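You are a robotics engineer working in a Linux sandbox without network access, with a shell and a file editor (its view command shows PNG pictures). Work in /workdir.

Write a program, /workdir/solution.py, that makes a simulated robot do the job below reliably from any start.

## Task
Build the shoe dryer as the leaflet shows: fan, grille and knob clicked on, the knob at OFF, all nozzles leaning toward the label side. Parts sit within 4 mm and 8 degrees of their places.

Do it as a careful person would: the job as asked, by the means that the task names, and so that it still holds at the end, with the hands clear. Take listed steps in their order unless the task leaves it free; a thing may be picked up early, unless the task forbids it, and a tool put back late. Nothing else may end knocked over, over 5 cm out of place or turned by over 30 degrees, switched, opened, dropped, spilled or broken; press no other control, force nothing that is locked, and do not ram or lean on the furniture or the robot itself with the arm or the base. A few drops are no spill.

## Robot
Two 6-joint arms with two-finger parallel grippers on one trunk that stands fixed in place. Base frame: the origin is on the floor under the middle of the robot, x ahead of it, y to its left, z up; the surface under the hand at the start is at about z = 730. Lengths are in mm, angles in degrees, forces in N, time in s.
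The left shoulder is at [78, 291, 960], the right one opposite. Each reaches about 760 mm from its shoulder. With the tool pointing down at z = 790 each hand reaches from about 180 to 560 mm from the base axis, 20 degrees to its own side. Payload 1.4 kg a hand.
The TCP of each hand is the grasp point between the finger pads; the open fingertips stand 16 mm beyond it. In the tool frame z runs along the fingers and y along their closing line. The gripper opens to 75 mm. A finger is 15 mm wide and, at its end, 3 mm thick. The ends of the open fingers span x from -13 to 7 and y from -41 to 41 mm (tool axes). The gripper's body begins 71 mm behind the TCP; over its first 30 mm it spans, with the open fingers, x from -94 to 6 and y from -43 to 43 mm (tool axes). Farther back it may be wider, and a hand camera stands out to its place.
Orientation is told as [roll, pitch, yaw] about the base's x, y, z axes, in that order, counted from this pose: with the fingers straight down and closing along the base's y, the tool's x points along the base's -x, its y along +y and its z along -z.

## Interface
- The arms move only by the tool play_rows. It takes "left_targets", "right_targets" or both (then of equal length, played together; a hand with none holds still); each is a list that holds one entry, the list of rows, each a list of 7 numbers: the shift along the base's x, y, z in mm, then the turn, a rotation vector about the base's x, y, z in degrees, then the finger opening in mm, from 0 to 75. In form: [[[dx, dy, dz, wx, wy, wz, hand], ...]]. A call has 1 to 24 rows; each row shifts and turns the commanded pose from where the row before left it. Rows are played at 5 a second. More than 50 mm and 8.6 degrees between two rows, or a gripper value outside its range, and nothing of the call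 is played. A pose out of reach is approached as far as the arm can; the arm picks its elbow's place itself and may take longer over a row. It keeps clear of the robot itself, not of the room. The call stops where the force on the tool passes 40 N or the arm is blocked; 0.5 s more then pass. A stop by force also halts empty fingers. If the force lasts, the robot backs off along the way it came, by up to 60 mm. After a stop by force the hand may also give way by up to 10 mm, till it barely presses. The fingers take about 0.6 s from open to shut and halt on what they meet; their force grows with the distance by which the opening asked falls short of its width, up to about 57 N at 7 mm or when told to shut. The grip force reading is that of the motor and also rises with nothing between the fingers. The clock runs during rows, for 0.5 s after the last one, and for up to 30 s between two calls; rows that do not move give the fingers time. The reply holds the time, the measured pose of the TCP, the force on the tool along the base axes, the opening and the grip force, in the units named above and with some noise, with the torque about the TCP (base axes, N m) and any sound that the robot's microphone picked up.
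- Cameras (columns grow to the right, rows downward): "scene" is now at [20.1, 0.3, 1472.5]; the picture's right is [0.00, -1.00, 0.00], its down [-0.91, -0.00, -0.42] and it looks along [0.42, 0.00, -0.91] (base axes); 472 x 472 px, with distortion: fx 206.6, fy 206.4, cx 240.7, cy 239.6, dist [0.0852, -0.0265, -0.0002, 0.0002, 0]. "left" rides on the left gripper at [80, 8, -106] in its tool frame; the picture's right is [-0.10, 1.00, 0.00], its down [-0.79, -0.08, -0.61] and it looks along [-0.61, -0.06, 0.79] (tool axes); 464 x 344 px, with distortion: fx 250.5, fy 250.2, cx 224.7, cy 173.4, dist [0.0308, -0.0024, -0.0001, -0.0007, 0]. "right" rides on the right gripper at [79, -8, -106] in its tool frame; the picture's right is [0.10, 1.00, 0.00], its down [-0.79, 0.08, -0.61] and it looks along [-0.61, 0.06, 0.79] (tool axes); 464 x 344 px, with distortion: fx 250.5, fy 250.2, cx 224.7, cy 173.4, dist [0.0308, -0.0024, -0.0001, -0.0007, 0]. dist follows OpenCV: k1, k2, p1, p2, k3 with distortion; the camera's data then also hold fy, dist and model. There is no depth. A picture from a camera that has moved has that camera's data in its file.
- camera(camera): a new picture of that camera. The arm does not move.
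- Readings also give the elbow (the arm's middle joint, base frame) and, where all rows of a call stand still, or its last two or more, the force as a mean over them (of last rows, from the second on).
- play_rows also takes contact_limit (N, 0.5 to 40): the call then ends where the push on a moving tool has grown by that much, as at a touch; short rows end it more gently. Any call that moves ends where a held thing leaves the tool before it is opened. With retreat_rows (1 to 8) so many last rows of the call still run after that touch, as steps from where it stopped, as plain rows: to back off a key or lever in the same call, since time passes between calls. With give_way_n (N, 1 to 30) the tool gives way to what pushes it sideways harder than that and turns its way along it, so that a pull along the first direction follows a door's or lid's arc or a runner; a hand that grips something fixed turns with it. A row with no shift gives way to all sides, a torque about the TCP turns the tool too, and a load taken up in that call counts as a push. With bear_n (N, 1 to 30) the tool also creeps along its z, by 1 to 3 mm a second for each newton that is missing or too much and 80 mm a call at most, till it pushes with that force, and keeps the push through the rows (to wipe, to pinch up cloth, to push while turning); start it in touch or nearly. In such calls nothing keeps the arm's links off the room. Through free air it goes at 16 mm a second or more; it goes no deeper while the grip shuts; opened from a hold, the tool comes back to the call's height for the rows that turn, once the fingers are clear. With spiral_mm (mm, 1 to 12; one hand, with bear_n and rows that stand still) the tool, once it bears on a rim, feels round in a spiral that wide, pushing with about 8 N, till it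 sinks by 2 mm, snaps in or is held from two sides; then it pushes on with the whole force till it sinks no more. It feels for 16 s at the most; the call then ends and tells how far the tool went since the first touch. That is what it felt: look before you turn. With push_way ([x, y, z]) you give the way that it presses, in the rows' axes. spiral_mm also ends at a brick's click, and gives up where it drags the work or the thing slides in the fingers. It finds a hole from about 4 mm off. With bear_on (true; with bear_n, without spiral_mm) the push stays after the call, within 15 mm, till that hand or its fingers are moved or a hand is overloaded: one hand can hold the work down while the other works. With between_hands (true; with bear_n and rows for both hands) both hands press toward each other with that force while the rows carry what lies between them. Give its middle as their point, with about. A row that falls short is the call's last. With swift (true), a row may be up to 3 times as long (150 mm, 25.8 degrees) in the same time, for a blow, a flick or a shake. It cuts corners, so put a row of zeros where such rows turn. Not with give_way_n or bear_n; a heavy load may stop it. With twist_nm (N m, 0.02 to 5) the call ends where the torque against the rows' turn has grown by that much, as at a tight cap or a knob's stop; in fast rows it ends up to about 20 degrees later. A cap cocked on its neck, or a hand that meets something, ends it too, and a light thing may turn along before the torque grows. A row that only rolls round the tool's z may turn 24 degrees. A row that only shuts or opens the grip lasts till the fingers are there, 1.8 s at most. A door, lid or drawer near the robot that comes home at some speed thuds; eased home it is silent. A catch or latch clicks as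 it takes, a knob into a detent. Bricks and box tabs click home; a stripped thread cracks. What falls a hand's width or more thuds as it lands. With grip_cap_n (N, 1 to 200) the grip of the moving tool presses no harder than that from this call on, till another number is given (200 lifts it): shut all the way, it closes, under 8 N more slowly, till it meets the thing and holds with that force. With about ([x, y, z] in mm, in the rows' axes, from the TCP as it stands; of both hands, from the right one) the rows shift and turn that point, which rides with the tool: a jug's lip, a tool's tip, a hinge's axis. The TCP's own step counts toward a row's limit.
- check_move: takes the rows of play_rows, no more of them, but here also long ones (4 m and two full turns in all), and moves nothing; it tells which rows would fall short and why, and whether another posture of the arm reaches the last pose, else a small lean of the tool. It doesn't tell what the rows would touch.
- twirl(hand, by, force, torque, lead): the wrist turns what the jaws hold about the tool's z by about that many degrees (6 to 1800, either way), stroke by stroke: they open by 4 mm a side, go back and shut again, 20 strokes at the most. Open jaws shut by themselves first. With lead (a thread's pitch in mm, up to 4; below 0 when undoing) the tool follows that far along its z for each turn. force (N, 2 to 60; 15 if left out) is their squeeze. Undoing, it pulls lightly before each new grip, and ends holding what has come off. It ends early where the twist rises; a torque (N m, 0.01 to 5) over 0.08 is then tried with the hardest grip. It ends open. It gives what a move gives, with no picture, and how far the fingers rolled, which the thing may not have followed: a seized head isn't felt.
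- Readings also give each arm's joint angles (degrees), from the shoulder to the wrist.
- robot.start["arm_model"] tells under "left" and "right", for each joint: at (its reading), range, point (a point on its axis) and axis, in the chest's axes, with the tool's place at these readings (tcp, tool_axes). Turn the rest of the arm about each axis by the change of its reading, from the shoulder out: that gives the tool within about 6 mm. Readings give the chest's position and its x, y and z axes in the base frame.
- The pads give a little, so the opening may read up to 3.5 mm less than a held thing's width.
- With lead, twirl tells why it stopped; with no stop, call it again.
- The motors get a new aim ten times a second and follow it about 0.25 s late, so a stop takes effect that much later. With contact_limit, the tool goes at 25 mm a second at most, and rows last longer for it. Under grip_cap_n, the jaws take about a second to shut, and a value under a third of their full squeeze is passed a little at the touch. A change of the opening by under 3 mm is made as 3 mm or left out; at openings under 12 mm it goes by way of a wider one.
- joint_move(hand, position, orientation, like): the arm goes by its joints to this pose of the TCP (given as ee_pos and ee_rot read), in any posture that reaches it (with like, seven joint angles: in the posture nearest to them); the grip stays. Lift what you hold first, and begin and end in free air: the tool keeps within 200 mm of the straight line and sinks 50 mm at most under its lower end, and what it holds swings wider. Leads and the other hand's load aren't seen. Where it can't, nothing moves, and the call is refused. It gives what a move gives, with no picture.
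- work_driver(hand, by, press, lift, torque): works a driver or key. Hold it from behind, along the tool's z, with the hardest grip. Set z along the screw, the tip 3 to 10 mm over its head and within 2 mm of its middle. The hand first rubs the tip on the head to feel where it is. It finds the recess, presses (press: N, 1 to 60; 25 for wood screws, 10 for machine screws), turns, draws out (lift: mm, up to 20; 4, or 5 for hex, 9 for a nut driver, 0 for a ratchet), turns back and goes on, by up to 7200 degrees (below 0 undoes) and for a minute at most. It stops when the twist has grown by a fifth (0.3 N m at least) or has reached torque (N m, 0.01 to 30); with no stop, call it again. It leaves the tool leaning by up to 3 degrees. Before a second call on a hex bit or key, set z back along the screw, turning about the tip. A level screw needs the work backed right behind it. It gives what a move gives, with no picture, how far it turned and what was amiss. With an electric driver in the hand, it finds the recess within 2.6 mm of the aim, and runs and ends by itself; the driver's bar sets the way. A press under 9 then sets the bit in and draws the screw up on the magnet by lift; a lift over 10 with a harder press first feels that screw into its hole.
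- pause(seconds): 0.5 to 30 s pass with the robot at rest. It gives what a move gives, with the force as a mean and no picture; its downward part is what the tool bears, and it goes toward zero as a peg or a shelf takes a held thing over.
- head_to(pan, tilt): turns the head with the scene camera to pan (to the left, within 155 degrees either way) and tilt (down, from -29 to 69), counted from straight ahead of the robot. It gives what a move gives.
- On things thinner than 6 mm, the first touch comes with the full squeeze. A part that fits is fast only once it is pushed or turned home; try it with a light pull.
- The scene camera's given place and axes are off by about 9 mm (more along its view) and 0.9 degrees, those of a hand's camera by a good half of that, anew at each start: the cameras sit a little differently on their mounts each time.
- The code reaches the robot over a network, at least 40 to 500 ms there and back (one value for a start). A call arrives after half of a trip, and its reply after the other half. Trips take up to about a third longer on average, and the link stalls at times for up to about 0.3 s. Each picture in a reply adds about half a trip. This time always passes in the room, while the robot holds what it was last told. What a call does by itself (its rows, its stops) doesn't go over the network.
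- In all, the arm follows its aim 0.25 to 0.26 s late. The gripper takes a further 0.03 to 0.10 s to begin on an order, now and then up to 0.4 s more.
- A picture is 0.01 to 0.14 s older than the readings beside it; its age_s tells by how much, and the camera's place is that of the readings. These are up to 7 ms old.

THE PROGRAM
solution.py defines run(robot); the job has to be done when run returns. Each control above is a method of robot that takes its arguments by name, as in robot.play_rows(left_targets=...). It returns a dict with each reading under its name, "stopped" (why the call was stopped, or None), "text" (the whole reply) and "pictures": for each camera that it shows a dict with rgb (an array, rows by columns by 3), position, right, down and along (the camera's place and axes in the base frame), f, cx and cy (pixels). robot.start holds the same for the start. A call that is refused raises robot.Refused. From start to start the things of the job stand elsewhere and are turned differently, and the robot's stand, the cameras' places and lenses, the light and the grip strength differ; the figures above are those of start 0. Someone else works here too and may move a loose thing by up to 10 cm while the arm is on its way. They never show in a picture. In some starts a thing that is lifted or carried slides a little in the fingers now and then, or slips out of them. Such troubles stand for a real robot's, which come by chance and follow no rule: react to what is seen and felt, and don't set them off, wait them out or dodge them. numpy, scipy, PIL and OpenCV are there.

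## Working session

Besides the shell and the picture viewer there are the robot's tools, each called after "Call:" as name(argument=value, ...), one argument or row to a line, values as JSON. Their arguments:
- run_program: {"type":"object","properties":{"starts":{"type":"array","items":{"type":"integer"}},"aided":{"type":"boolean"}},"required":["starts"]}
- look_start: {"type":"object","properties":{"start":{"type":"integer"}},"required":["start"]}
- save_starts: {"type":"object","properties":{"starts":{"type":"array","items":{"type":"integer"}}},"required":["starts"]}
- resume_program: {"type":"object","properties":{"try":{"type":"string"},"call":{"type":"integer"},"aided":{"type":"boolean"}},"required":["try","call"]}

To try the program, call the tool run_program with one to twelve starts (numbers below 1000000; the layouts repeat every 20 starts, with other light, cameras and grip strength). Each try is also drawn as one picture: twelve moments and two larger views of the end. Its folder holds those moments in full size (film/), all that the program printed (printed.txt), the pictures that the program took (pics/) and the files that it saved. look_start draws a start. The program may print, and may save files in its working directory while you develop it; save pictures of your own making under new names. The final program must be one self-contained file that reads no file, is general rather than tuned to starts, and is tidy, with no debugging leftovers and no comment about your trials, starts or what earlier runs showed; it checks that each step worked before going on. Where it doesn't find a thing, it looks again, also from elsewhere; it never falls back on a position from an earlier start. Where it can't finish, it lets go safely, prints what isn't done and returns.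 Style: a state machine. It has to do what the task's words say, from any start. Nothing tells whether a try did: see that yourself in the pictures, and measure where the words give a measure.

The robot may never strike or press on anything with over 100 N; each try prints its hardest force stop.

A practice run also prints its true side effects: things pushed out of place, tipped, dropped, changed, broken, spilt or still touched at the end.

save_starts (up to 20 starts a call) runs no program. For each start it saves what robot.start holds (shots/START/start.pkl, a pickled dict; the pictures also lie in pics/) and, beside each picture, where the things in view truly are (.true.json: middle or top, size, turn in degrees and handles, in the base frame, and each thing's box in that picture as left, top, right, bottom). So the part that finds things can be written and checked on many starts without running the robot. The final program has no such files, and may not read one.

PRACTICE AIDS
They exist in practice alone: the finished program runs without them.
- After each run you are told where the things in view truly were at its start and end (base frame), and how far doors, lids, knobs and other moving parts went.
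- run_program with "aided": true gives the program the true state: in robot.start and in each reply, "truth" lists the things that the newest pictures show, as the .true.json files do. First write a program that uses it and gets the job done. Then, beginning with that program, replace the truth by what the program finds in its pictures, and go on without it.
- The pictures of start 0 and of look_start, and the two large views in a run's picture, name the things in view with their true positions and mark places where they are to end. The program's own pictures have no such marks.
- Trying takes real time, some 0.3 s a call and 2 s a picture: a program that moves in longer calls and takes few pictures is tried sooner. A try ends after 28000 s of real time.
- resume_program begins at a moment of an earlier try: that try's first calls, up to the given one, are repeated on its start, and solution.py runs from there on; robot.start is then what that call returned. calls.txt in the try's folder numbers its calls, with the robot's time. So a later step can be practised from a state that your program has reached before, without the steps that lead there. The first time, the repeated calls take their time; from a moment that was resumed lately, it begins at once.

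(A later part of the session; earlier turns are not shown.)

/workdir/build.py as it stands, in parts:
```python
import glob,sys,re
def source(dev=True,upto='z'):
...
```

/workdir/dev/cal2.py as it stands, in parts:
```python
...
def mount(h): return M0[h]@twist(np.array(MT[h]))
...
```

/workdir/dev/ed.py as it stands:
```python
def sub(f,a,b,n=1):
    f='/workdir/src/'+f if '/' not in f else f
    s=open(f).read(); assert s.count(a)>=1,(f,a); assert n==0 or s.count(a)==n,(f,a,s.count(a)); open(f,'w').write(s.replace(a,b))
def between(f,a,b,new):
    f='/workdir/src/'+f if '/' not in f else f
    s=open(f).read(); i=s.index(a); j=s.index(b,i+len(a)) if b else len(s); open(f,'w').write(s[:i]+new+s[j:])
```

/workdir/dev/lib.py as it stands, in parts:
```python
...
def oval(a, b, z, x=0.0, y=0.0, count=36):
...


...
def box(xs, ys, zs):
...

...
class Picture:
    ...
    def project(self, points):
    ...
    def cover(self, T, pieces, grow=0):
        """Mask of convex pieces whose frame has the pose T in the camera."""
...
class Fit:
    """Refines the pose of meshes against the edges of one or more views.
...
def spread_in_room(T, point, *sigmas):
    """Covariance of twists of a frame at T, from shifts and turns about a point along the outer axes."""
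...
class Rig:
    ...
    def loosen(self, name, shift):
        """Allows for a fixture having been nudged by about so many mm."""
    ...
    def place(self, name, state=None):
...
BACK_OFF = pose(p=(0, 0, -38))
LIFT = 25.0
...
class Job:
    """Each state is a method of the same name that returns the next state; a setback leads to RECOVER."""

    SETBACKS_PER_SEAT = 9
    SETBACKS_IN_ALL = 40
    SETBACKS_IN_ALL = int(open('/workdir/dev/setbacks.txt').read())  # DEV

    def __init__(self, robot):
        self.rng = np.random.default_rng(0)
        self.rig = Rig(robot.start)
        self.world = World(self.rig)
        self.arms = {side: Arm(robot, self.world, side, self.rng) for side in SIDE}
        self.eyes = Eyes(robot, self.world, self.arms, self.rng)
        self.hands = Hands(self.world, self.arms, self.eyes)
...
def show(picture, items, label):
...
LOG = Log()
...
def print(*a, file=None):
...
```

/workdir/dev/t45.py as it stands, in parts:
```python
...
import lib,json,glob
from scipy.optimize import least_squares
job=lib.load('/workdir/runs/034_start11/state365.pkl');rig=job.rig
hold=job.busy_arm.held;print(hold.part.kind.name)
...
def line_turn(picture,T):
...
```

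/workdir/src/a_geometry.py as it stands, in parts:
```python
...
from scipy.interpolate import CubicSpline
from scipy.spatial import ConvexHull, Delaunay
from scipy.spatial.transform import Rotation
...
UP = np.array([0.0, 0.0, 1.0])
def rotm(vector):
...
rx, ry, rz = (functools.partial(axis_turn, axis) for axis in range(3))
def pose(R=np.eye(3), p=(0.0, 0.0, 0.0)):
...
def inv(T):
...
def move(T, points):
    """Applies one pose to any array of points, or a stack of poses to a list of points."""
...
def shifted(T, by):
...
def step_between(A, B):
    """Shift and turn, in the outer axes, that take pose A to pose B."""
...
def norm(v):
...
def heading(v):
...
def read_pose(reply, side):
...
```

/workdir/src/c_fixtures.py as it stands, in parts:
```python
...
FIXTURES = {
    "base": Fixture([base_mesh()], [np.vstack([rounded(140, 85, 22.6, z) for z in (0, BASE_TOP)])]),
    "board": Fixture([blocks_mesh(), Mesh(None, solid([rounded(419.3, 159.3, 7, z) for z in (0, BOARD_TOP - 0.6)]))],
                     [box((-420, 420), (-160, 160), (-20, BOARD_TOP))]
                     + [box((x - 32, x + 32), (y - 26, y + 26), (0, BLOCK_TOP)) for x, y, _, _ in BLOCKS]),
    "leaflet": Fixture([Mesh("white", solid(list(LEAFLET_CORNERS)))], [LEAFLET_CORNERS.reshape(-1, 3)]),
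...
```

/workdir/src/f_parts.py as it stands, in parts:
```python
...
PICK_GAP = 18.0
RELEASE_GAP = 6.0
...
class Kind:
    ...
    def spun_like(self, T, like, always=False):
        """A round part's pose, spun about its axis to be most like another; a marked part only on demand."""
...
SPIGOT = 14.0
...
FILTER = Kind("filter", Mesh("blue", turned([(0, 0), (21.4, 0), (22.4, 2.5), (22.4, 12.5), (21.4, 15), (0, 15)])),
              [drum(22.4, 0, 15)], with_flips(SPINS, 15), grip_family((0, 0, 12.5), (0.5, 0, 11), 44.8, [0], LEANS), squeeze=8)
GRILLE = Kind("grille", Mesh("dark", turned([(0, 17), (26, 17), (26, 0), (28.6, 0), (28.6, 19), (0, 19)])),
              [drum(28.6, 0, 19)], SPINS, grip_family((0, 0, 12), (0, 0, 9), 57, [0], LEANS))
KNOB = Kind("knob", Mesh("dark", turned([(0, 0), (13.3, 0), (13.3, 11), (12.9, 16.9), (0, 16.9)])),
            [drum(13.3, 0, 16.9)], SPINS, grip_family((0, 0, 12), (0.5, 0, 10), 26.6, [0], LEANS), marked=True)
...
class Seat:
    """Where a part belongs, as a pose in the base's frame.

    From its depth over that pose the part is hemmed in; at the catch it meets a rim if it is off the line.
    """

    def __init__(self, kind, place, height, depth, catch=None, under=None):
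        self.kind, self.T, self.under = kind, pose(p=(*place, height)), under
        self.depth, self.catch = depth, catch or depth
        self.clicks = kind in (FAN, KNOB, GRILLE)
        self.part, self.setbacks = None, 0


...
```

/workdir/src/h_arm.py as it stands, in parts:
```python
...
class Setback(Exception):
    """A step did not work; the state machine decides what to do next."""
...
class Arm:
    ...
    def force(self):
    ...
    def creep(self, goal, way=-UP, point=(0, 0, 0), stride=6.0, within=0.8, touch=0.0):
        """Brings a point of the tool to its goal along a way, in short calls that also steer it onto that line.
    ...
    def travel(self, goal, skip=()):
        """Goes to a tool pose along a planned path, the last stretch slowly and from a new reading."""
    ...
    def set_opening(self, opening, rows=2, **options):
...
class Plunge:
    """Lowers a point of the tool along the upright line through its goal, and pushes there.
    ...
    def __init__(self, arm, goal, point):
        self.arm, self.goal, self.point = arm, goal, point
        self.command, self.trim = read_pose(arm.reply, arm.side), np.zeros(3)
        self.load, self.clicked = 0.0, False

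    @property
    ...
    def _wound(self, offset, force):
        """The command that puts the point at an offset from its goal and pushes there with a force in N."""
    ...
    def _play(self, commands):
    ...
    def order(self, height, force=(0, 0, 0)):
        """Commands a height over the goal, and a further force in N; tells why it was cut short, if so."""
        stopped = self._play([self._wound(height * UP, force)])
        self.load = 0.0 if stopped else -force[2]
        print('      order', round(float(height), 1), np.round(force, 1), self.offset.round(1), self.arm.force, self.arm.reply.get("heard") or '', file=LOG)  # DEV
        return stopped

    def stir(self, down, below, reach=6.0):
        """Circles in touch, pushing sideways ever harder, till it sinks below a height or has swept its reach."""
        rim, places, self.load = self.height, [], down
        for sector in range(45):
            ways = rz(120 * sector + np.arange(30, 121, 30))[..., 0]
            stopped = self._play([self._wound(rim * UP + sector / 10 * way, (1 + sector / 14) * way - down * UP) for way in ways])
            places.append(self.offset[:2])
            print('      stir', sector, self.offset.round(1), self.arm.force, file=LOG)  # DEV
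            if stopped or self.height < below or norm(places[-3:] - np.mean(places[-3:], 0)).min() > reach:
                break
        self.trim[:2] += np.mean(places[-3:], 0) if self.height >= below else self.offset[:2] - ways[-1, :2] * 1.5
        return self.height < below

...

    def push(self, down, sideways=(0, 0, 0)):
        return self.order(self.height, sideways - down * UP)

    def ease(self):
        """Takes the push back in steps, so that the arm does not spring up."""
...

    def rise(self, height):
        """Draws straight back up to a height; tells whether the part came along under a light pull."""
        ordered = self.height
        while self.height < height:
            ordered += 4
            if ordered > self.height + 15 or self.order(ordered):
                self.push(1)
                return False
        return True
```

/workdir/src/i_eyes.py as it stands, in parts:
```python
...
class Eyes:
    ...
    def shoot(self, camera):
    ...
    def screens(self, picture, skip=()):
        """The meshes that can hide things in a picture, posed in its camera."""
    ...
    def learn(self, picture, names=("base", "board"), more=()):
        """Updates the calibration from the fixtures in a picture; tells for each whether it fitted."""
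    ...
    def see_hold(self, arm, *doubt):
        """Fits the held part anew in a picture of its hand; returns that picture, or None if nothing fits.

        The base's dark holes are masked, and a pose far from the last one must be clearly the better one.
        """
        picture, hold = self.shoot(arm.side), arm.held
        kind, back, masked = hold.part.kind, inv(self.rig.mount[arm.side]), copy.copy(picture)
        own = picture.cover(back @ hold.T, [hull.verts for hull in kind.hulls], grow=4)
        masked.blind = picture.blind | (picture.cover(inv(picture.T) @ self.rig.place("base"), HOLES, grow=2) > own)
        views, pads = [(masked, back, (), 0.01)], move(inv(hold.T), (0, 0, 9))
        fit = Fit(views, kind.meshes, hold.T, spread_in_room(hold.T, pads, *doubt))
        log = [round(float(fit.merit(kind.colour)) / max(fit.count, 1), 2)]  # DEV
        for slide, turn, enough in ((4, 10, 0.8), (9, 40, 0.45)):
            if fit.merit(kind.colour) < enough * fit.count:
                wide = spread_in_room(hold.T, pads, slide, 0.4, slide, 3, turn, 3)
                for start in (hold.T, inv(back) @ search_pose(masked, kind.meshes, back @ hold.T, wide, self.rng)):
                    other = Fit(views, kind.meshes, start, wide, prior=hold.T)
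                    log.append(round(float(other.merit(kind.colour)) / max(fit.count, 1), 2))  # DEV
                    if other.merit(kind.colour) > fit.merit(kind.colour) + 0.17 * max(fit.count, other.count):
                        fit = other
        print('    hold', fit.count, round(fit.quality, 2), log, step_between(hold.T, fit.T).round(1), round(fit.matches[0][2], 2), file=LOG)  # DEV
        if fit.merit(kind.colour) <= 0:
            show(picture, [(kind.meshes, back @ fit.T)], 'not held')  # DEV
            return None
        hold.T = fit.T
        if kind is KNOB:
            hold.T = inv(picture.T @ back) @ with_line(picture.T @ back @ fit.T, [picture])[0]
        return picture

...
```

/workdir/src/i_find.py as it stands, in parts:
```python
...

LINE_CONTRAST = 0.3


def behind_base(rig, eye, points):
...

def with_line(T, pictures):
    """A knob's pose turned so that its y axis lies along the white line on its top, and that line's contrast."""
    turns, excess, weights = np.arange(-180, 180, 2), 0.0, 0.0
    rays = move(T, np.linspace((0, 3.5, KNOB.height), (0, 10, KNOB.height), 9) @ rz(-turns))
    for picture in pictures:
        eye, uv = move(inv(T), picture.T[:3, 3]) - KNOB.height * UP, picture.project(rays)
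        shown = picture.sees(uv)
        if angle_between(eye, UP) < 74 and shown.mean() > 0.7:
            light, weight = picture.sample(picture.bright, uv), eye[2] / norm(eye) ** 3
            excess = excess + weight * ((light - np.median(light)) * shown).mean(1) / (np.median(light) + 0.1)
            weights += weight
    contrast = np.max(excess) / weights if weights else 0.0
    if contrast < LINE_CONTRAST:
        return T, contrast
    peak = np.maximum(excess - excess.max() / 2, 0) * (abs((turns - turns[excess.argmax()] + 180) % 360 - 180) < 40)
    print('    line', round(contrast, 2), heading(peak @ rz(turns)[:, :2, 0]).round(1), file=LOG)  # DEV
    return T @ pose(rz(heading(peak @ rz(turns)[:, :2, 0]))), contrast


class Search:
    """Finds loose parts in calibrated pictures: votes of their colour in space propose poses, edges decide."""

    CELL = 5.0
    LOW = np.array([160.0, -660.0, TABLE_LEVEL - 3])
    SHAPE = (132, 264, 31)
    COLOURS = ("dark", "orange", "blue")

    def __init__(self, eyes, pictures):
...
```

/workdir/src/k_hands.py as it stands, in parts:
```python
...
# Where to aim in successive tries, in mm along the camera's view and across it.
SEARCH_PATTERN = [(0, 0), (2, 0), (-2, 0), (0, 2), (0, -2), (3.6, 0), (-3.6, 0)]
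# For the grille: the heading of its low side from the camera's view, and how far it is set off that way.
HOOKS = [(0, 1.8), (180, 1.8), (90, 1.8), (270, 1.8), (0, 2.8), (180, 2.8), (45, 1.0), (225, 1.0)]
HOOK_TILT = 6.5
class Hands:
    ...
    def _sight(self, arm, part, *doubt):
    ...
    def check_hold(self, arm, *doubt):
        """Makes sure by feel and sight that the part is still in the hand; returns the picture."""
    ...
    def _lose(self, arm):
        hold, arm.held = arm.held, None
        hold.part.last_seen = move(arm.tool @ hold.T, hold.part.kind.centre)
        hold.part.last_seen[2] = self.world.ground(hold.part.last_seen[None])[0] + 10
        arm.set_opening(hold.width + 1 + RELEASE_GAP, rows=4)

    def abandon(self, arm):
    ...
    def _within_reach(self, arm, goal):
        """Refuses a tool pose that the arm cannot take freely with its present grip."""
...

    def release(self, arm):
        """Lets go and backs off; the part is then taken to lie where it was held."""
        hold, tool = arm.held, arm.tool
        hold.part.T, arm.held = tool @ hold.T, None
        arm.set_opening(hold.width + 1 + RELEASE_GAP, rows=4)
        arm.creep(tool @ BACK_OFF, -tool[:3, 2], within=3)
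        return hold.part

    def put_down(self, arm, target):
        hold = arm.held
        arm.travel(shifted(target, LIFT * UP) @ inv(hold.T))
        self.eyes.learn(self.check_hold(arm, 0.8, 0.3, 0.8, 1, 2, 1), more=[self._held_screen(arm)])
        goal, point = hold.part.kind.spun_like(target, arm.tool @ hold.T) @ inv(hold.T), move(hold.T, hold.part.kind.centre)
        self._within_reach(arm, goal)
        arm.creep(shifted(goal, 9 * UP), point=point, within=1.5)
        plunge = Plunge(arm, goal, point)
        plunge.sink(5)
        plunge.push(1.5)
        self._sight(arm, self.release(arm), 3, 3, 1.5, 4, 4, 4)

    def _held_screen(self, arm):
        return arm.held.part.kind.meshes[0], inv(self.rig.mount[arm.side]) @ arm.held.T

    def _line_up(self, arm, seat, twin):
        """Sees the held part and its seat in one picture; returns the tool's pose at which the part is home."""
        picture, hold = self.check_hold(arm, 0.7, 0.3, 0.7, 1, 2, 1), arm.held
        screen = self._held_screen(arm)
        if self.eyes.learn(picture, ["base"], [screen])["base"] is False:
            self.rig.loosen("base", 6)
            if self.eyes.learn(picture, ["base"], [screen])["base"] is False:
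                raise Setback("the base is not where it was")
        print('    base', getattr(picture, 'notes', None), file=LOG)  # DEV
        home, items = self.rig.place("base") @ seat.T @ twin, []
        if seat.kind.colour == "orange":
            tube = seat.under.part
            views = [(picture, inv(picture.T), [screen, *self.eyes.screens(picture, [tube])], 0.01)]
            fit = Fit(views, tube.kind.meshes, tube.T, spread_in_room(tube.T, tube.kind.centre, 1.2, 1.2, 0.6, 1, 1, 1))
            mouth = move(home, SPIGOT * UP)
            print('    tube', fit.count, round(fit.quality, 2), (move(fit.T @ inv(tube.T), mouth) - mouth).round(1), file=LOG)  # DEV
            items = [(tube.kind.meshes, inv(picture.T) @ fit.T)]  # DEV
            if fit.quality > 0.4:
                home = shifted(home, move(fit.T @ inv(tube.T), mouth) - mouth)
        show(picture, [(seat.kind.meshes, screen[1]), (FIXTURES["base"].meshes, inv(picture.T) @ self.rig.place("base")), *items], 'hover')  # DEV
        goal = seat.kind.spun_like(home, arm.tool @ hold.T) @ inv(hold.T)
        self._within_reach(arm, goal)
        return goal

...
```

```bash
cd /workdir && cat > /tmp/e1.py <<'E'
import sys;sys.path.insert(0,'/workdir/dev')
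from ed import *
sub('a_geometry.py','from scipy.spatial import ConvexHull','from scipy.optimize import least_squares\nfrom scipy.spatial import ConvexHull')
sub('i_find.py','LINE_CONTRAST = 0.3\n','LINE_CONTRAST = 0.3\nKNOB_LINE = box(np.linspace(-1.05, 1.05, 4), np.linspace(1.35, 12.35, 17), [0])\n')
sub('i_find.py','def with_line(','''def line_turn(picture, T):
    """Fits a blurred white bar to a knob's top; returns how far that bar is turned from the knob's y axis."""
    v, u = np.nonzero(picture.cover(inv(picture.T) @ T, [oval(11, 11, KNOB.height)]) > picture.blind)
    pixels, light = np.c_[u, v], picture.bright[v, u]

    def misfit(guess):
        x, y, turn, blur = guess
        spots = picture.project(move(T @ pose(rz(turn), (x, y, KNOB.height)), KNOB_LINE))
        model = np.c_[np.exp(-0.5 * (norm(pixels[:, None] - spots) / blur) ** 2).sum(1), np.ones(len(light))]
        return np.r_[(model @ np.linalg.lstsq(model, light, rcond=None)[0] - light) / 0.05, x, y, turn / 10]

    return least_squares(misfit, [0, 0, 0, 1.2], loss="soft_l1", x_scale=[1, 1, 5, 0.5]).x[2] if len(light) > 120 else 0.0


def with_line(''')
between('i_find.py',"    print('    line'","class Search",'''    T = T @ pose(rz(heading(peak @ rz(turns)[:, :2, 0])))
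    turn = line_turn(min(pictures, key=lambda picture: norm(picture.T[:3, 3] - T[:3, 3])), T)
    print('    line', round(contrast, 2), heading(peak @ rz(turns)[:, :2, 0]).round(1), round(turn, 1), file=LOG)  # DEV
    return T @ pose(rz(turn)), contrast


''')
sub('i_eyes.py','+ 0.17 * max(fit.count, other.count):','+ 3 + 0.03 * max(fit.count, other.count):')
sub('h_arm.py','''        self.load, self.clicked = 0.0, False
''','''        self.ordered, self.load, self.clicked = self.height, 0.0, False
''')
sub('h_arm.py','''        self.load = 0.0 if stopped else -force[2]
''','''        self.ordered, self.load = (self.height, 0.0) if stopped else (height, -force[2])
''')
between('h_arm.py','    def stir(','    def push(','''    def shift_goal(self, shift):
        """Moves the goal and leaves the command where it is."""
        self.goal, self.trim, self.ordered = shifted(self.goal, shift), self.trim - shift * LEVEL, self.ordered - shift[2]

    def steer(self, height):
        """Works the point onto its line while coming down to about a height."""
        for _ in range(6):
            self.trim -= 0.9 * self.offset * LEVEL
            above = self.height - height
            if self.order(self.ordered - (min(above, 4) if above > 0 else -3 * (above < -2))):
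                raise Setback("the part met something")
            if norm(self.offset * LEVEL) < 0.5 and self.height < height + 2 or self.ordered < self.height - 9:
                return

    def sink(self, steer_above=np.inf):
        """Goes down till it meets something, steering onto the line as long as it is above a height."""
        slow = 0
        while self.height > -6 and self.ordered > self.height - 10:
            before, bearing = self.height, self.arm.force[2]
            if before > steer_above:
                self.trim -= 0.7 * self.offset * LEVEL
            stopped = self.order(self.ordered - 3)
            slow = slow + 1 if before - self.height < 1.5 and before < steer_above else 0
            if stopped or slow > 1 or (slow and self.arm.force[2] > bearing + 2):
                return

    def stir(self, sideways):
        """Circles once on a rim, with a light push down and a given one to the side."""
        rim, ways = self.height, rz(np.arange(0, 361, 30))[..., 0]
        self._play([self._wound(rim * UP + sideways / 3 * way, sideways * way - 3 * UP) for way in ways])
        print('      stir', sideways, self.offset.round(1), self.arm.force, file=LOG)  # DEV

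''')
between('h_arm.py','    def rise(',None,'''    def rise(self, height):
        """Draws straight back up to a height; tells whether the part came along under a light pull."""
        ordered = start = self.height
        while self.height < height:
            ordered += 4 if self.height < start + 2 else min(8, height + 1 - self.height)
            if ordered > self.height + 16 or self.order(ordered):
                self.push(1)
                return False
        return True
''')
sub('k_hands.py','SEARCH_PATTERN = [(0, 0), (2, 0), (-2, 0), (0, 2), (0, -2), (3.6, 0), (-3.6, 0)]','SEARCH_PATTERN = [(0, 0), (1.7, 0), (-1.7, 0), (0, 1.6), (0, -1.6)]')
sub('k_hands.py','''    def release(self, arm):''','''    def release(self, arm, gap=RELEASE_GAP):''')
sub('k_hands.py','''        arm.set_opening(hold.width + 1 + RELEASE_GAP, rows=4)
        arm.creep(tool @ BACK_OFF''','''        arm.set_opening(hold.width + 1 + gap, rows=4)
        arm.creep(tool @ BACK_OFF''')
between('k_hands.py','        plunge.sink(5)\n','    def _held_screen','''        plunge.sink(5)
        if hold.part.kind.colour == "orange" and target[2, 2] > 0.99:
            self._settle(arm, plunge)
        else:
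            plunge.push(1.5)
        self._sight(arm, self.release(arm, PICK_GAP), 3, 3, 1.5, 4, 4, 4)

    @staticmethod
    def _settle(arm, plunge):
        """Lets a top-heavy part come to stand flat, by sliding loosened fingers a little way down it."""
        plunge.push(3)
        touch = plunge.height
        arm.set_opening(0, rows=4, grip_cap_n=1.5)
        print('      loosened', arm.width, arm.reply[arm.side + '_finger_force'], plunge.offset.round(1), file=LOG)  # DEV
        plunge.order(touch - 3, -3 * UP)
        plunge.push(1)
        arm.held.T = inv(arm.tool) @ shifted(arm.tool @ arm.held.T, (touch - plunge.height) * UP)

''')
between('k_hands.py','    def _line_up(',None,'''    def _seen_goal(self, arm, seat, twin, picture):
        """The tool's pose at which the held part is home, as one picture of its hand shows the seat."""
        base, screen, back = self.rig.place("base"), self._held_screen(arm), inv(picture.T)
        views = [(picture, back, [screen, *self.eyes.screens(picture, ["base", "board"])], 0.01)]
        fit = Fit(views, FIXTURES["base"].meshes, base, spread_in_room(base, seat.T[:3, 3], 2, 2, 2, 0.7, 0.7, 0.7))
        print('    seen', fit.count, round(fit.quality, 2), step_between(base @ seat.T, fit.T @ seat.T).round(1), file=LOG)  # DEV
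        base = fit.T if fit.quality > 0.45 and fit.count > 30 else base
        home, items = base @ seat.T @ twin, []
        if seat.kind.colour == "orange":
            tube, mouth = seat.under.part, move(home, SPIGOT * UP)
            upright, views = base @ tube.fitted, [(picture, back, [screen, *self.eyes.screens(picture, [tube])], 0.01)]
            fit = Fit(views, tube.kind.meshes, upright, spread_in_room(upright, tube.kind.centre, 1.2, 1.2, 0.6, 1, 1, 1))
            print('    tube', fit.count, round(fit.quality, 2), (move(fit.T @ inv(upright), mouth) - mouth).round(1), file=LOG)  # DEV
            items = [(tube.kind.meshes, back @ fit.T)]  # DEV
            if fit.quality > 0.4:
                home = shifted(home, move(fit.T @ inv(upright), mouth) - mouth)
        show(picture, [(seat.kind.meshes, screen[1]), (FIXTURES["base"].meshes, back @ base), *items], 'hover')  # DEV
        return seat.kind.spun_like(home, arm.tool @ arm.held.T) @ inv(arm.held.T)

    def _hover(self, arm, seat, twin):
        """Brings the held part over its seat, seeing both anew on the way; returns the tool's pose at which it is home."""
        for _ in range(4):
            picture, point = self.check_hold(arm, 0.7, 0.3, 0.7, 1, 2, 1), arm.held.T[:3, 3]
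            screen = self._held_screen(arm)
            if self.eyes.learn(picture, ["base"], [screen])["base"] is False:
                self.rig.loosen("base", 6)
                if self.eyes.learn(picture, ["base"], [screen])["base"] is False:
                    raise Setback("the base is not where it was")
            print('    base', getattr(picture, 'notes', None), file=LOG)  # DEV
            goal = self._seen_goal(arm, seat, twin, picture)
            self._within_reach(arm, goal)
            offset = move(arm.tool, point) - move(goal, point)
            if norm(offset * LEVEL) < 7 and norm(step_between(goal, arm.tool)[3:]) < 4:
                break
            arm.creep(shifted(goal, max(offset[2] - 4, seat.depth + 10) * UP), point=point, within=2)
        return goal

    def _approach(self, arm, seat, twin, goal, entry, height):
        """Lowers the part, set to an entry pose beside its goal, to a height; pictures correct the line on the way."""
        point = arm.held.T[:3, 3]
        arm.creep(shifted(entry, max(height + 4, seat.depth + 7) * UP), point=point, stride=8, within=1.2)
        arm.creep(shifted(entry, (height + 4) * UP), point=point, within=9)
        plunge, aside = Plunge(arm, entry, point), move(entry, point) - move(goal, point)
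        for _ in range(5):
            plunge.steer(height)
            seen = self._seen_goal(arm, seat, twin, self.eyes.shoot(arm.side))
            plunge.shift_goal(move(seen, point) + aside - move(plunge.goal, point))
            print('    servo', plunge.offset.round(1), file=LOG)  # DEV
            if norm(plunge.offset * LEVEL) < 0.7:
                break
        plunge.sink()
        return plunge

    def _enter(self, arm, seat, twin, goal, aside):
        """Lowers the part straight into its seat."""
        plunge = self._approach(arm, seat, twin, goal, shifted(goal, aside), seat.catch + 4)
        plunge.push(3)
        plunge.push(5)
        for sideways in (1.0, 1.4):
            if plunge.height > seat.inside and not plunge.clicked:
                plunge.stir(sideways)
                plunge.push(5)
        return plunge

    def _hook(self, arm, seat, twin, goal, way, offset):
        """Tilts a cap, hooks its low side over the rim, draws it against the rim and levels it."""
        middle = move(goal, arm.held.T[:3, 3])
        tilted = pose(rotm(np.cross(UP, way) * HOOK_TILT), middle + offset * way) @ pose(p=-middle) @ goal
        plunge = self._approach(arm, seat, twin, goal, tilted, seat.catch + 7)
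        goal = shifted(goal, (plunge.goal - tilted)[:3, 3])
        plunge.goal = shifted(plunge.goal, -offset * way)
        plunge.push(2, -3 * way)
        plunge.push(3, -4 * way)
        plunge.goal = shifted(goal, plunge.offset * LEVEL - plunge.trim)
        plunge.push(3, -2.5 * way)
        plunge.push(5)
        return plunge

    @staticmethod
    def _press_home(seat, plunge):
        """Pushes on a part that has found its way in; tells whether it is home."""
        height = plunge.height
        if height > seat.inside and not plunge.clicked:
            return False
        for load in range(9, 34, 4) if seat.clicks else () if seat.kind is FILTER else (8, 11, 14, 18):
            if plunge.clicked or plunge.push(load) or plunge.arm.force[2] > 33:
                break
            height = plunge.height + 0.14 * (load - 5)
            if not seat.clicks and height < 1.5 and load > 10:
                break
        return plunge.clicked if seat.clicks else height < 3

    def insert(self, arm, seat, target):
        """Fits the held part into its seat and lets go of it."""
        twin = inv(self.rig.place("base") @ seat.T) @ target
        arm.travel(shifted(target, (seat.depth + LIFT) * UP) @ inv(arm.held.T))
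        for first, second in HOOKS if seat.kind is GRILLE else SEARCH_PATTERN:
            goal = self._hover(arm, seat, twin)
            view = rz(heading(goal[:3, :3] @ (arm.held.T - self.rig.mount[arm.side])[:3, 3]))
            if seat.kind is GRILLE:
                plunge = self._hook(arm, seat, twin, goal, view @ rz(first)[:, 0], second)
            else:
                plunge = self._enter(arm, seat, twin, goal, view @ (first, second, 0))
            home = self._press_home(seat, plunge)
            print('   try', (first, second), home, plunge.offset.round(1), plunge.load)  # DEV
            plunge.ease()
            self.rig.loosen("base", 0.7)
            if home or not plunge.rise(seat.depth + 8):
                return self.release(arm)
        arm.creep(shifted(arm.tool, 15 * UP), UP, within=3)
        raise Setback(f"the {seat.kind.name} does not go in")
''')
sub('f_parts.py','''        self.clicks = kind''','''        self.inside = max(self.catch / 2, self.catch - 5)
        self.clicks = kind''')
sub('f_parts.py','''at the catch it meets a rim if it is off the line.
''','''at the catch it meets a rim if it is off the line;
    below the height called inside it has found its way in.
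''')
E
python3 /tmp/e1.py; grep -n "^UP\|LEVEL" src/a_geometry.py src/c_fixtures.py src/g_world.py
```

```text
src/a_geometry.py:24:UP = np.array([0.0, 0.0, 1.0])
src/a_geometry.py:123:UPPER_ARM = np.array([0.0, 0.0, 264.0])
src/g_world.py:11:        self.unknown_below = TABLE_LEVEL + 150
```

```bash
cd /workdir && cat > /tmp/e2.py <<'E'
import sys;sys.path.insert(0,'/workdir/dev')
from ed import *
sub('a_geometry.py','UP = np.array([0.0, 0.0, 1.0])\n','UP = np.array([0.0, 0.0, 1.0])\nLEVEL = np.array([1.0, 1.0, 0.0])\n')
sub('h_arm.py','self.command, self.trim = read_pose(arm.reply, arm.side), np.zeros(3)','self.command, self.trim = read_pose(arm.reply, arm.side), self.offset * LEVEL')
between('h_arm.py','    def sink(','    def stir(','''    def sink(self, expected):
        """Goes straight down till it meets something, which is expected below a height."""
        slow = 0
        while self.height > -6 and self.ordered > self.height - 10:
            before, bearing = self.height, self.arm.force[2]
            stopped = self.order(self.ordered - 3)
            slow = slow + 1 if before - self.height < 1.5 and self.height < expected else 0
            if stopped or slow > 1 or (slow and self.arm.force[2] > bearing + 2):
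                return

''')
sub('k_hands.py','        plunge.sink(5)\n','        plunge.steer(6)\n        plunge.sink(4)\n')
sub('k_hands.py','        plunge.sink()\n','        plunge.sink(height - 1.5)\n')
E
python3 /tmp/e2.py; echo "" > dev/resume.txt; echo 8 > dev/setbacks.txt; python3 build.py dev && python3 -c "
import sys;sys.path.insert(0,'dev');import lib"
```

```text
(no output)
```

Call:
run_program(
  starts=[10,18],
)

```text
start 10: the program ran to its end; ended at 1459 s after 867 calls; force stops 0; side effects: none; picture: runs/037_start10/film.png
truly, at the start (base frame, mm): white dryer base middle [485.0, -30.0, 775.0], turned -90.0 degrees; blue air filter middle [304.0, 143.0, 747.0], turned 126.0 degrees; short air tube middle [515.0, 224.0, 777.0], turned 49.0 degrees; small orange nozzle middle [378.0, 155.0, 771.0], turned 151.0 degrees; small orange nozzle middle [308.0, -266.0, 771.0], turned -147.0 degrees; long air tube middle [543.0, 336.0, 805.0], turned 12.0 degrees; large orange nozzle middle [451.0, 340.0, 780.0], turned 153.0 degrees; long air tube middle [470.0, -297.0, 805.0], turned -169.0 degrees; large orange nozzle middle [345.0, -540.0, 752.0], turned -118.0 degrees; black fan rotor middle [334.0, 47.0, 754.0], turned -134.0 degrees; grey fan grille middle [289.0, -64.0, 749.0], turned 115.0 degrees; black timer knob middle [282.0, -149.0, 748.0], turned 121.0 degrees; brown work board middle [430.0, -30.0, 744.0], turned -90.0 degrees
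truly, at the end (base frame, mm): white dryer base middle [485.0, -30.0, 775.0], turned -90.0 degrees; blue air filter middle [448.0, 1.0, 807.0], turned 41.0 degrees; short air tube middle [446.0, 77.0, 821.0], turned -91.0 degrees; small orange nozzle middle [378.0, 155.0, 771.0], turned 151.0 degrees; short air tube middle [642.0, -343.0, 746.0], turned -179.0 degrees; small orange nozzle middle [308.0, -266.0, 771.0], turned -147.0 degrees; long air tube middle [530.0, 24.0, 849.0], turned -90.0 degrees; large orange nozzle middle [451.0, 340.0, 780.0], turned 153.0 degrees; long air tube middle [529.0, -86.0, 849.0], turned -90.0 degrees; large orange nozzle middle [345.0, -540.0, 752.0], turned -118.0 degrees; grey fan grille middle [447.0, 2.0, 810.0], turned -176.0 degrees; black timer knob middle [443.0, -74.0, 809.0], turned -89.0 degrees
   fan 1.2 [('left', [337.0, 47.0, 740.0], 25), ('left', [450.0, 2.0, 770.0], 25)]
   try (0, 0) True [-2.9  0.7 -3.5] 21.0
   seated fan [ 0.6  0.2 -1.5] [-0.1 -0.3 -0. ]
   filter 1.8 [('right', [307.0, 143.0, 741.0], 10), ('right', [450.0, 2.0, 801.0], 10)]
   filter 1.5 [('right', [496.0, -401.0, 742.0], 0), ('right', [450.0, 2.0, 801.0], 0)]
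   filter 1.5 [('right', [492.0, -400.0, 743.0], 1), ('right', [450.0, 2.0, 801.0], 0)]
   filter 1.6 [('right', [494.0, -400.0, 743.0], 6), ('right', [450.0, 2.0, 801.0], 0)]
   filter 1.5 [('right', [493.0, -400.0, 743.0], 0), ('right', [450.0, 2.0, 801.0], 0)]
   filter 1.5 [('right', [494.0, -401.0, 743.0], 1), ('right', [450.0, 2.0, 801.0], 0)]
   try (0, 0) True [ 0.3 -0.5 -0.4] 5.0
   seated filter [ 0.5 -0.1  0.5] [-0.5 -0.3  0. ]
   grille 1.5 [('right', [292.0, -64.0, 740.0], 0), ('right', [450.0, 2.0, 801.0], 0)]
   try (0, 1.8) True [-2.7  3.1 -4.4] 17.0
   seated grille [0.1 0.5 0.9] [ 1.3 -0.5  0. ]
   knob 1.2 [('right', [285.0, -149.0, 740.0], 0), ('right', [446.0, -73.0, 801.0], 0)]
   try (0, 0) True [-0.2  0.8 -5. ] 21.0
   seated knob [ 0.2  0.3 -0.3] [0.3 0.6 1.3]
   long tube 2.3 [('left', [547.0, 337.0, 741.0], 50), ('left', [534.0, 25.0, 785.0], 50)]
   try (0, 0) False [-2.  -2.  14.9] 5.0
   try (1.7, 0) True [-2.4  6.  -3. ] 11.0
   seated long tube [ 1.7 -0.2  0.3] [-0.  -0.5  0.3]
   long tube 1.0 [('right', [472.0, -297.0, 740.0], 20), ('right', [534.0, -85.0, 785.0], 20)]
   try (0, 0) True [-2.8 -1.7 -2.9] 11.0
   seated long tube [ 0.2 -1.1  0.8] [ 0.2 -0.2  0.6]
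   short tube 0.5 [('left', [519.0, 224.0, 741.0], 10), ('left', [448.0, 79.0, 785.0], 10)]
   try (0, 0) True [-1.9  1.1 -0.4] 11.0
   seated short tube [-1.1  0.8  1.3] [-0.7  0.6 -1. ]
Not done: a short tube is not fitted.
Not done: a small nozzle is not fitted.
Not done: a small nozzle is not fitted.
Not done: a large nozzle is not fitted.
Not done: a large nozzle is not fitted.

start 18: the program ran to its end; ended at 1197 s after 832 calls; force stops 0; side effects: none; picture: runs/037_start18/film.png
truly, at the start (base frame, mm): white dryer base middle [485.0, -80.0, 775.0], turned -90.0 degrees; blue air filter middle [274.0, 140.0, 747.0], turned 118.0 degrees; short air tube middle [566.0, 259.0, 777.0], turned -64.0 degrees; small orange nozzle middle [464.0, 171.0, 771.0], turned 18.0 degrees; short air tube middle [551.0, -265.0, 777.0], turned 87.0 degrees; small orange nozzle middle [463.0, -290.0, 771.0], turned 138.0 degrees; long air tube middle [667.0, 196.0, 747.0], turned -90.0 degrees; large orange nozzle middle [475.0, 305.0, 780.0], turned -19.0 degrees; long air tube middle [315.0, -348.0, 805.0], turned -92.0 degrees; large orange nozzle middle [472.0, -495.0, 780.0], turned -31.0 degrees; black fan rotor middle [369.0, 322.0, 754.0], turned 144.0 degrees; grey fan grille middle [330.0, -132.0, 749.0], turned -90.0 degrees; black timer knob middle [363.0, -266.0, 748.0], turned 177.0 degrees; brown work board middle [430.0, -80.0, 744.0], turned -90.0 degrees
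truly, at the end (base frame, mm): white dryer base middle [485.0, -80.0, 775.0], turned -90.0 degrees; blue air filter middle [448.0, -48.0, 807.0], turned 134.0 degrees; short air tube middle [446.0, 28.0, 821.0], turned -89.0 degrees; small orange nozzle middle [464.0, 171.0, 771.0], turned 18.0 degrees; short air tube middle [446.0, -188.0, 821.0], turned 89.0 degrees; small orange nozzle middle [463.0, -291.0, 771.0], turned 138.0 degrees; long air tube middle [667.0, 196.0, 747.0], turned -90.0 degrees; large orange nozzle middle [475.0, 305.0, 780.0], turned -19.0 degrees; long air tube middle [531.0, -134.0, 849.0], turned -90.0 degrees; large orange nozzle middle [472.0, -495.0, 780.0], turned -31.0 degrees; grey fan grille middle [447.0, -48.0, 810.0], turned -116.0 degrees; black timer knob middle [443.0, -124.0, 809.0], turned -89.0 degrees
   fan 1.2 [('left', [368.0, 321.0, 740.0], 25), ('left', [446.0, -49.0, 769.0], 25)]
   try (0, 0) True [-2.1  1.8 -4.4] 17.0
   seated fan [ 1.2 -1.  -1.6] [ 0.2 -0.3  0. ]
   filter 1.5 [('right', [273.0, 139.0, 740.0], 0), ('right', [446.0, -49.0, 800.0], 0)]
   filter 1.2 [('right', [490.0, -392.0, 741.0], 1), ('right', [446.0, -49.0, 800.0], 0)]
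   filter 1.2 [('right', [489.0, -391.0, 742.0], 1), ('right', [446.0, -49.0, 800.0], 0)]
   filter 1.2 [('right', [489.0, -391.0, 742.0], 1), ('right', [446.0, -49.0, 800.0], 0)]
   filter 1.3 [('right', [489.0, -391.0, 742.0], 2), ('right', [446.0, -49.0, 800.0], 0)]
   try (0, 0) True [ 0.  -0.1  0.7] 5.0
   seated filter [ 0.7 -0.1  2.9] [ 0.5 -0.3 -0. ]
   grille 1.4 [('right', [329.0, -133.0, 739.0], 0), ('right', [447.0, -50.0, 800.0], 0)]
PICK: the grille is not where it was
   grille 1.4 [('right', [337.0, -217.0, 740.0], 0), ('right', [446.0, -49.0, 800.0], 0)]
   try (0, 1.8) True [-0.3  3.  -3.7] 17.0
   seated grille [0.7 0.  0.8] [ 0.5 -0.5 -0. ]
   knob 0.7 [('right', [362.0, -267.0, 740.0], 0), ('right', [442.0, -125.0, 800.0], 0)]
   try (0, 0) True [ 0.3 -0.2 -3.6] 17.0
   seated knob [-0.3  0.2 -1. ] [0.3 0.4 1. ]
   long tube 0.4 [('right', [314.0, -349.0, 740.0], 20), ('right', [529.0, -136.0, 784.0], 20)]
   try (0, 0) True [-1.  -0.1 -1.6] 11.0
   seated long tube [-1.  -0.3  0.8] [ 0.2 -0.  -0.2]
   short tube 0.4 [('left', [564.0, 258.0, 739.0], 10), ('left', [444.0, 27.0, 784.0], 10)]
   try (0, 0) True [-0.7  1.6  0.4] 11.0
   seated short tube [-0.5 -0.2  2.1] [ 1.   0.1 -0.4]
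   short tube 0.3 [('right', [550.0, -266.0, 740.0], 20), ('right', [443.0, -189.0, 784.0], 20)]
   try (0, 0) True [-0.9 -1.4 -0.7] 11.0
   seated short tube [0.  0.4 0.8] [ 0.7 -0.1  0.1]
Not done: a long tube is not fitted.
Not done: a small nozzle is not fitted.
Not done: a small nozzle is not fitted.
Not done: a large nozzle is not fitted.
Not done: a large nozzle is not fitted.
```

```bash
cd /workdir && grep -v "^      \|shot" runs/037_start10/log.txt | sed -n 18,110p | cut -c1-170
```

```text
  targets [[385, -560, 742], [320, -530, 742], [653, -250, 751], [512, -430, 751], [513, -250, 751], [654, 190, 751], [343, -249, 751], [345, 371, 751]]
    large nozzle [0.93, 0.2, 0.33, 0.34, 0.39, 0.29] [ 348. -539.  753.]
185 CHOOSE 408.6
   fan 1.2 [('left', [337.0, 47.0, 740.0], 25), ('left', [450.0, 2.0, 770.0], 25)]
186 PICK 408.6
    refit fan True 37 0.78 [ 0.4 -0.5 -0.4 -0.  -0.6 -0.2] -0.21
    refit fan True 49 0.84 [-0.  -0.2 -0.2 -0.3  0.1  0. ] -0.11
    width 10.5 11.8 [-0.9  1.3 -1.2  0.1  0.1 -0.2]
    hold 27 0.74 [0.74, 0.71, 0.62] [-0.4 -0.1 -0.5  0.2  0.6 -0.1] -0.02
205 CARRY 443.0
205 INSERT 443.0
    hold 29 0.58 [0.58, 0.61, 0.41] [ 0.4  0.1  0.1 -0.2  0.4  0.1] -0.07
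    base [(True, 'base', 280, 0.87, 3.33, 2.73)]
    seen 281 0.88 [ 0.   0.2 -0.  -0.1 -0.   0. ]
    seen 322 0.82 [-0.3  0.1 -0.3 -0.1  0.  -0.1]
    servo [ 0.3  0.4 13.7]
   try (0, 0) True [-2.9  0.7 -3.5] 21.0
243 CHECK 503.4
    refit fan False 14 0.08 [ 0.   0.   0.1  0.1 -0.   0. ] -0.01
   seated fan [ 0.6  0.2 -1.5] [-0.1 -0.3 -0. ]
244 CHOOSE 503.4
   filter 1.8 [('right', [307.0, 143.0, 741.0], 10), ('right', [450.0, 2.0, 801.0], 10)]
247 PICK 509.9
    refit filter True 64 0.95 [ 0.2 -0.2  0.6 -0.4  0.1  0.3] 0.14
    refit filter True 76 0.89 [ 0.8 -0.4 -0.3 -0.1 -0.1  0. ] 0.05
    width 43.4 44.8 [-0.3 -1.6  2.6 -0.6 -0.1  0.2]
    hold 53 1.0 [1.0] [-0.2  0.1 -0.4  0.1  0.2  0.3] -0.02
266 CARRY 540.6
266 PUT_DOWN 540.6
    hold 54 0.98 [0.98] [ 0.   0.  -0.1  0.   0.4  0. ] 0.02
    refit filter True 62 0.92 [0.2 0.5 0.8 0.1 0.  0.7] 0.03
298 CHOOSE 590.9
   filter 1.5 [('right', [496.0, -401.0, 742.0], 0), ('right', [450.0, 2.0, 801.0], 0)]
301 PICK 595.9
    refit filter True 66 0.94 [ 0.7  1.6  0.3  0.4 -0.4  0. ] -0.16
    refit filter True 79 0.9 [ 0.2 -0.2 -0.1 -0.2  0.   0. ] -0.05
    width 43.4 44.8 [ 2.1 -0.4  3.5  0.3 -0.3 -0. ]
    hold 52 1.0 [1.0] [ 0.1 -0.2 -0.2  0.8  1.6  0. ] 0.11
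319 CARRY 621.8
319 PUT_DOWN 621.8
    hold 52 1.0 [1.0] [ 0.  -0.  -0.   0.1  0.1 -0. ] 0.13
    refit filter True 65 0.92 [-0.   0.1  0.7  0.2 -1.2 -0.7] -0.07
345 CHOOSE 658.1
   filter 1.5 [('right', [492.0, -400.0, 743.0], 1), ('right', [450.0, 2.0, 801.0], 0)]
348 PICK 663.0
    refit filter True 65 0.95 [ 0.6  2.  -0.2  0.4 -0.   0.4] -0.17
    refit filter True 79 0.85 [ 0.1 -0.9 -0.6 -0.2  0.  -0.1] -0.07
    width 43.4 44.8 [ 1.4 -0.7  3.1 -0.2 -0.5 -0.1]
    hold 55 1.0 [1.0] [ 0.3 -0.1 -0.1  0.6  2.1 -0.2] 0.15
366 CARRY 688.9
366 PUT_DOWN 688.9
    hold 55 1.0 [1.0] [ 0. -0. -0.  0. -0. -0.] 0.12
    refit filter True 64 0.97 [ 0.4 -0.   0.7 -0.8 -6.  -0.6] -0.31
392 CHOOSE 725.2
   filter 1.6 [('right', [494.0, -400.0, 743.0], 6), ('right', [450.0, 2.0, 801.0], 0)]
395 PICK 730.2
    refit filter True 63 0.97 [-0.2  2.   0.1  0.2  0.3  0.2] -0.37
    refit filter True 78 0.97 [-0.6 -0.9 -0.5 -0.1  0.4  0.1] -0.47
    width 43.4 44.8 [-0.9  0.8  2.3 -0.1 -0.5  0.1]
    hold 57 1.0 [1.0] [ 0.2 -0.   0.1  0.6  3.5  0.3] -0.23
415 CARRY 759.1
415 PUT_DOWN 759.1
    hold 54 1.0 [1.0] [ 0.2 -0.1 -0.2  0.4  2.8  0. ] 0.07
    refit filter True 61 0.93 [ 0.  -0.3  0.4  0.1 -0.2 -0.2] -0.01
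439 CHOOSE 791.9
   filter 1.5 [('right', [493.0, -400.0, 743.0], 0), ('right', [450.0, 2.0, 801.0], 0)]
442 PICK 796.9
    refit filter True 66 0.83 [ 1.2  2.3  0.3  0.1 -0.4 -0.2] -0.11
    refit filter True 77 0.87 [-0.1 -1.  -0.5 -0.  -0.2 -0.1] -0.08
    width 43.7 44.8 [ 1.5 -0.1  4.  -0.  -0.2  0.2]
    hold 54 1.0 [1.0] [ 0.4 -0.1  0.2  0.7  1.6 -0.2] 0.17
459 CARRY 821.5
459 PUT_DOWN 821.5
    hold 54 1.0 [1.0] [ 0.1 -0.  -0.1  0.1  0.1  0. ] 0.17
    refit filter True 67 0.87 [-0.1 -0.1  1.   0.6 -1.2 -0.4] -0.04
482 CHOOSE 853.1
   filter 1.5 [('right', [494.0, -401.0, 743.0], 1), ('right', [450.0, 2.0, 801.0], 0)]
485 PICK 857.9
    refit filter True 67 0.9 [ 0.7  2.5 -0.1  0.1 -0.2 -0.3] -0.14
    refit filter True 79 0.86 [-0.4 -1.3 -0.6 -0.2  0.2 -0.1] -0.1
    width 43.1 44.8 [ 0.4 -0.3  1.   0.2  0.2  0.1]
    hold 56 1.0 [1.0] [-0.2 -0.2 -0.3  1.3  2.   0.1] 0.1
504 CARRY 885.5
504 INSERT 885.5
    hold 55 1.0 [1.0] [ 0.1 -0.1 -0.   0.1  0.3 -0. ] 0.11
    base [(True, 'base', 289, 0.89, 2.18, 2.27)]
    seen 288 0.89 [ 0.1  0.1  0.1 -0.   0.   0. ]
    seen 271 0.92 [ 0.9 -0.6 -0.  -0.1  0.  -0. ]
    servo [-1.   0.5  9.8]
    seen 273 0.91 [ 1.2 -0.8  0.  -0.1 -0.  -0.1]
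    servo [-0.7  0.2  7.3]
    seen 262 0.92 [ 1.4 -0.9  0.1 -0.  -0.  -0.1]
    servo [0.1 0.5 6.4]
```

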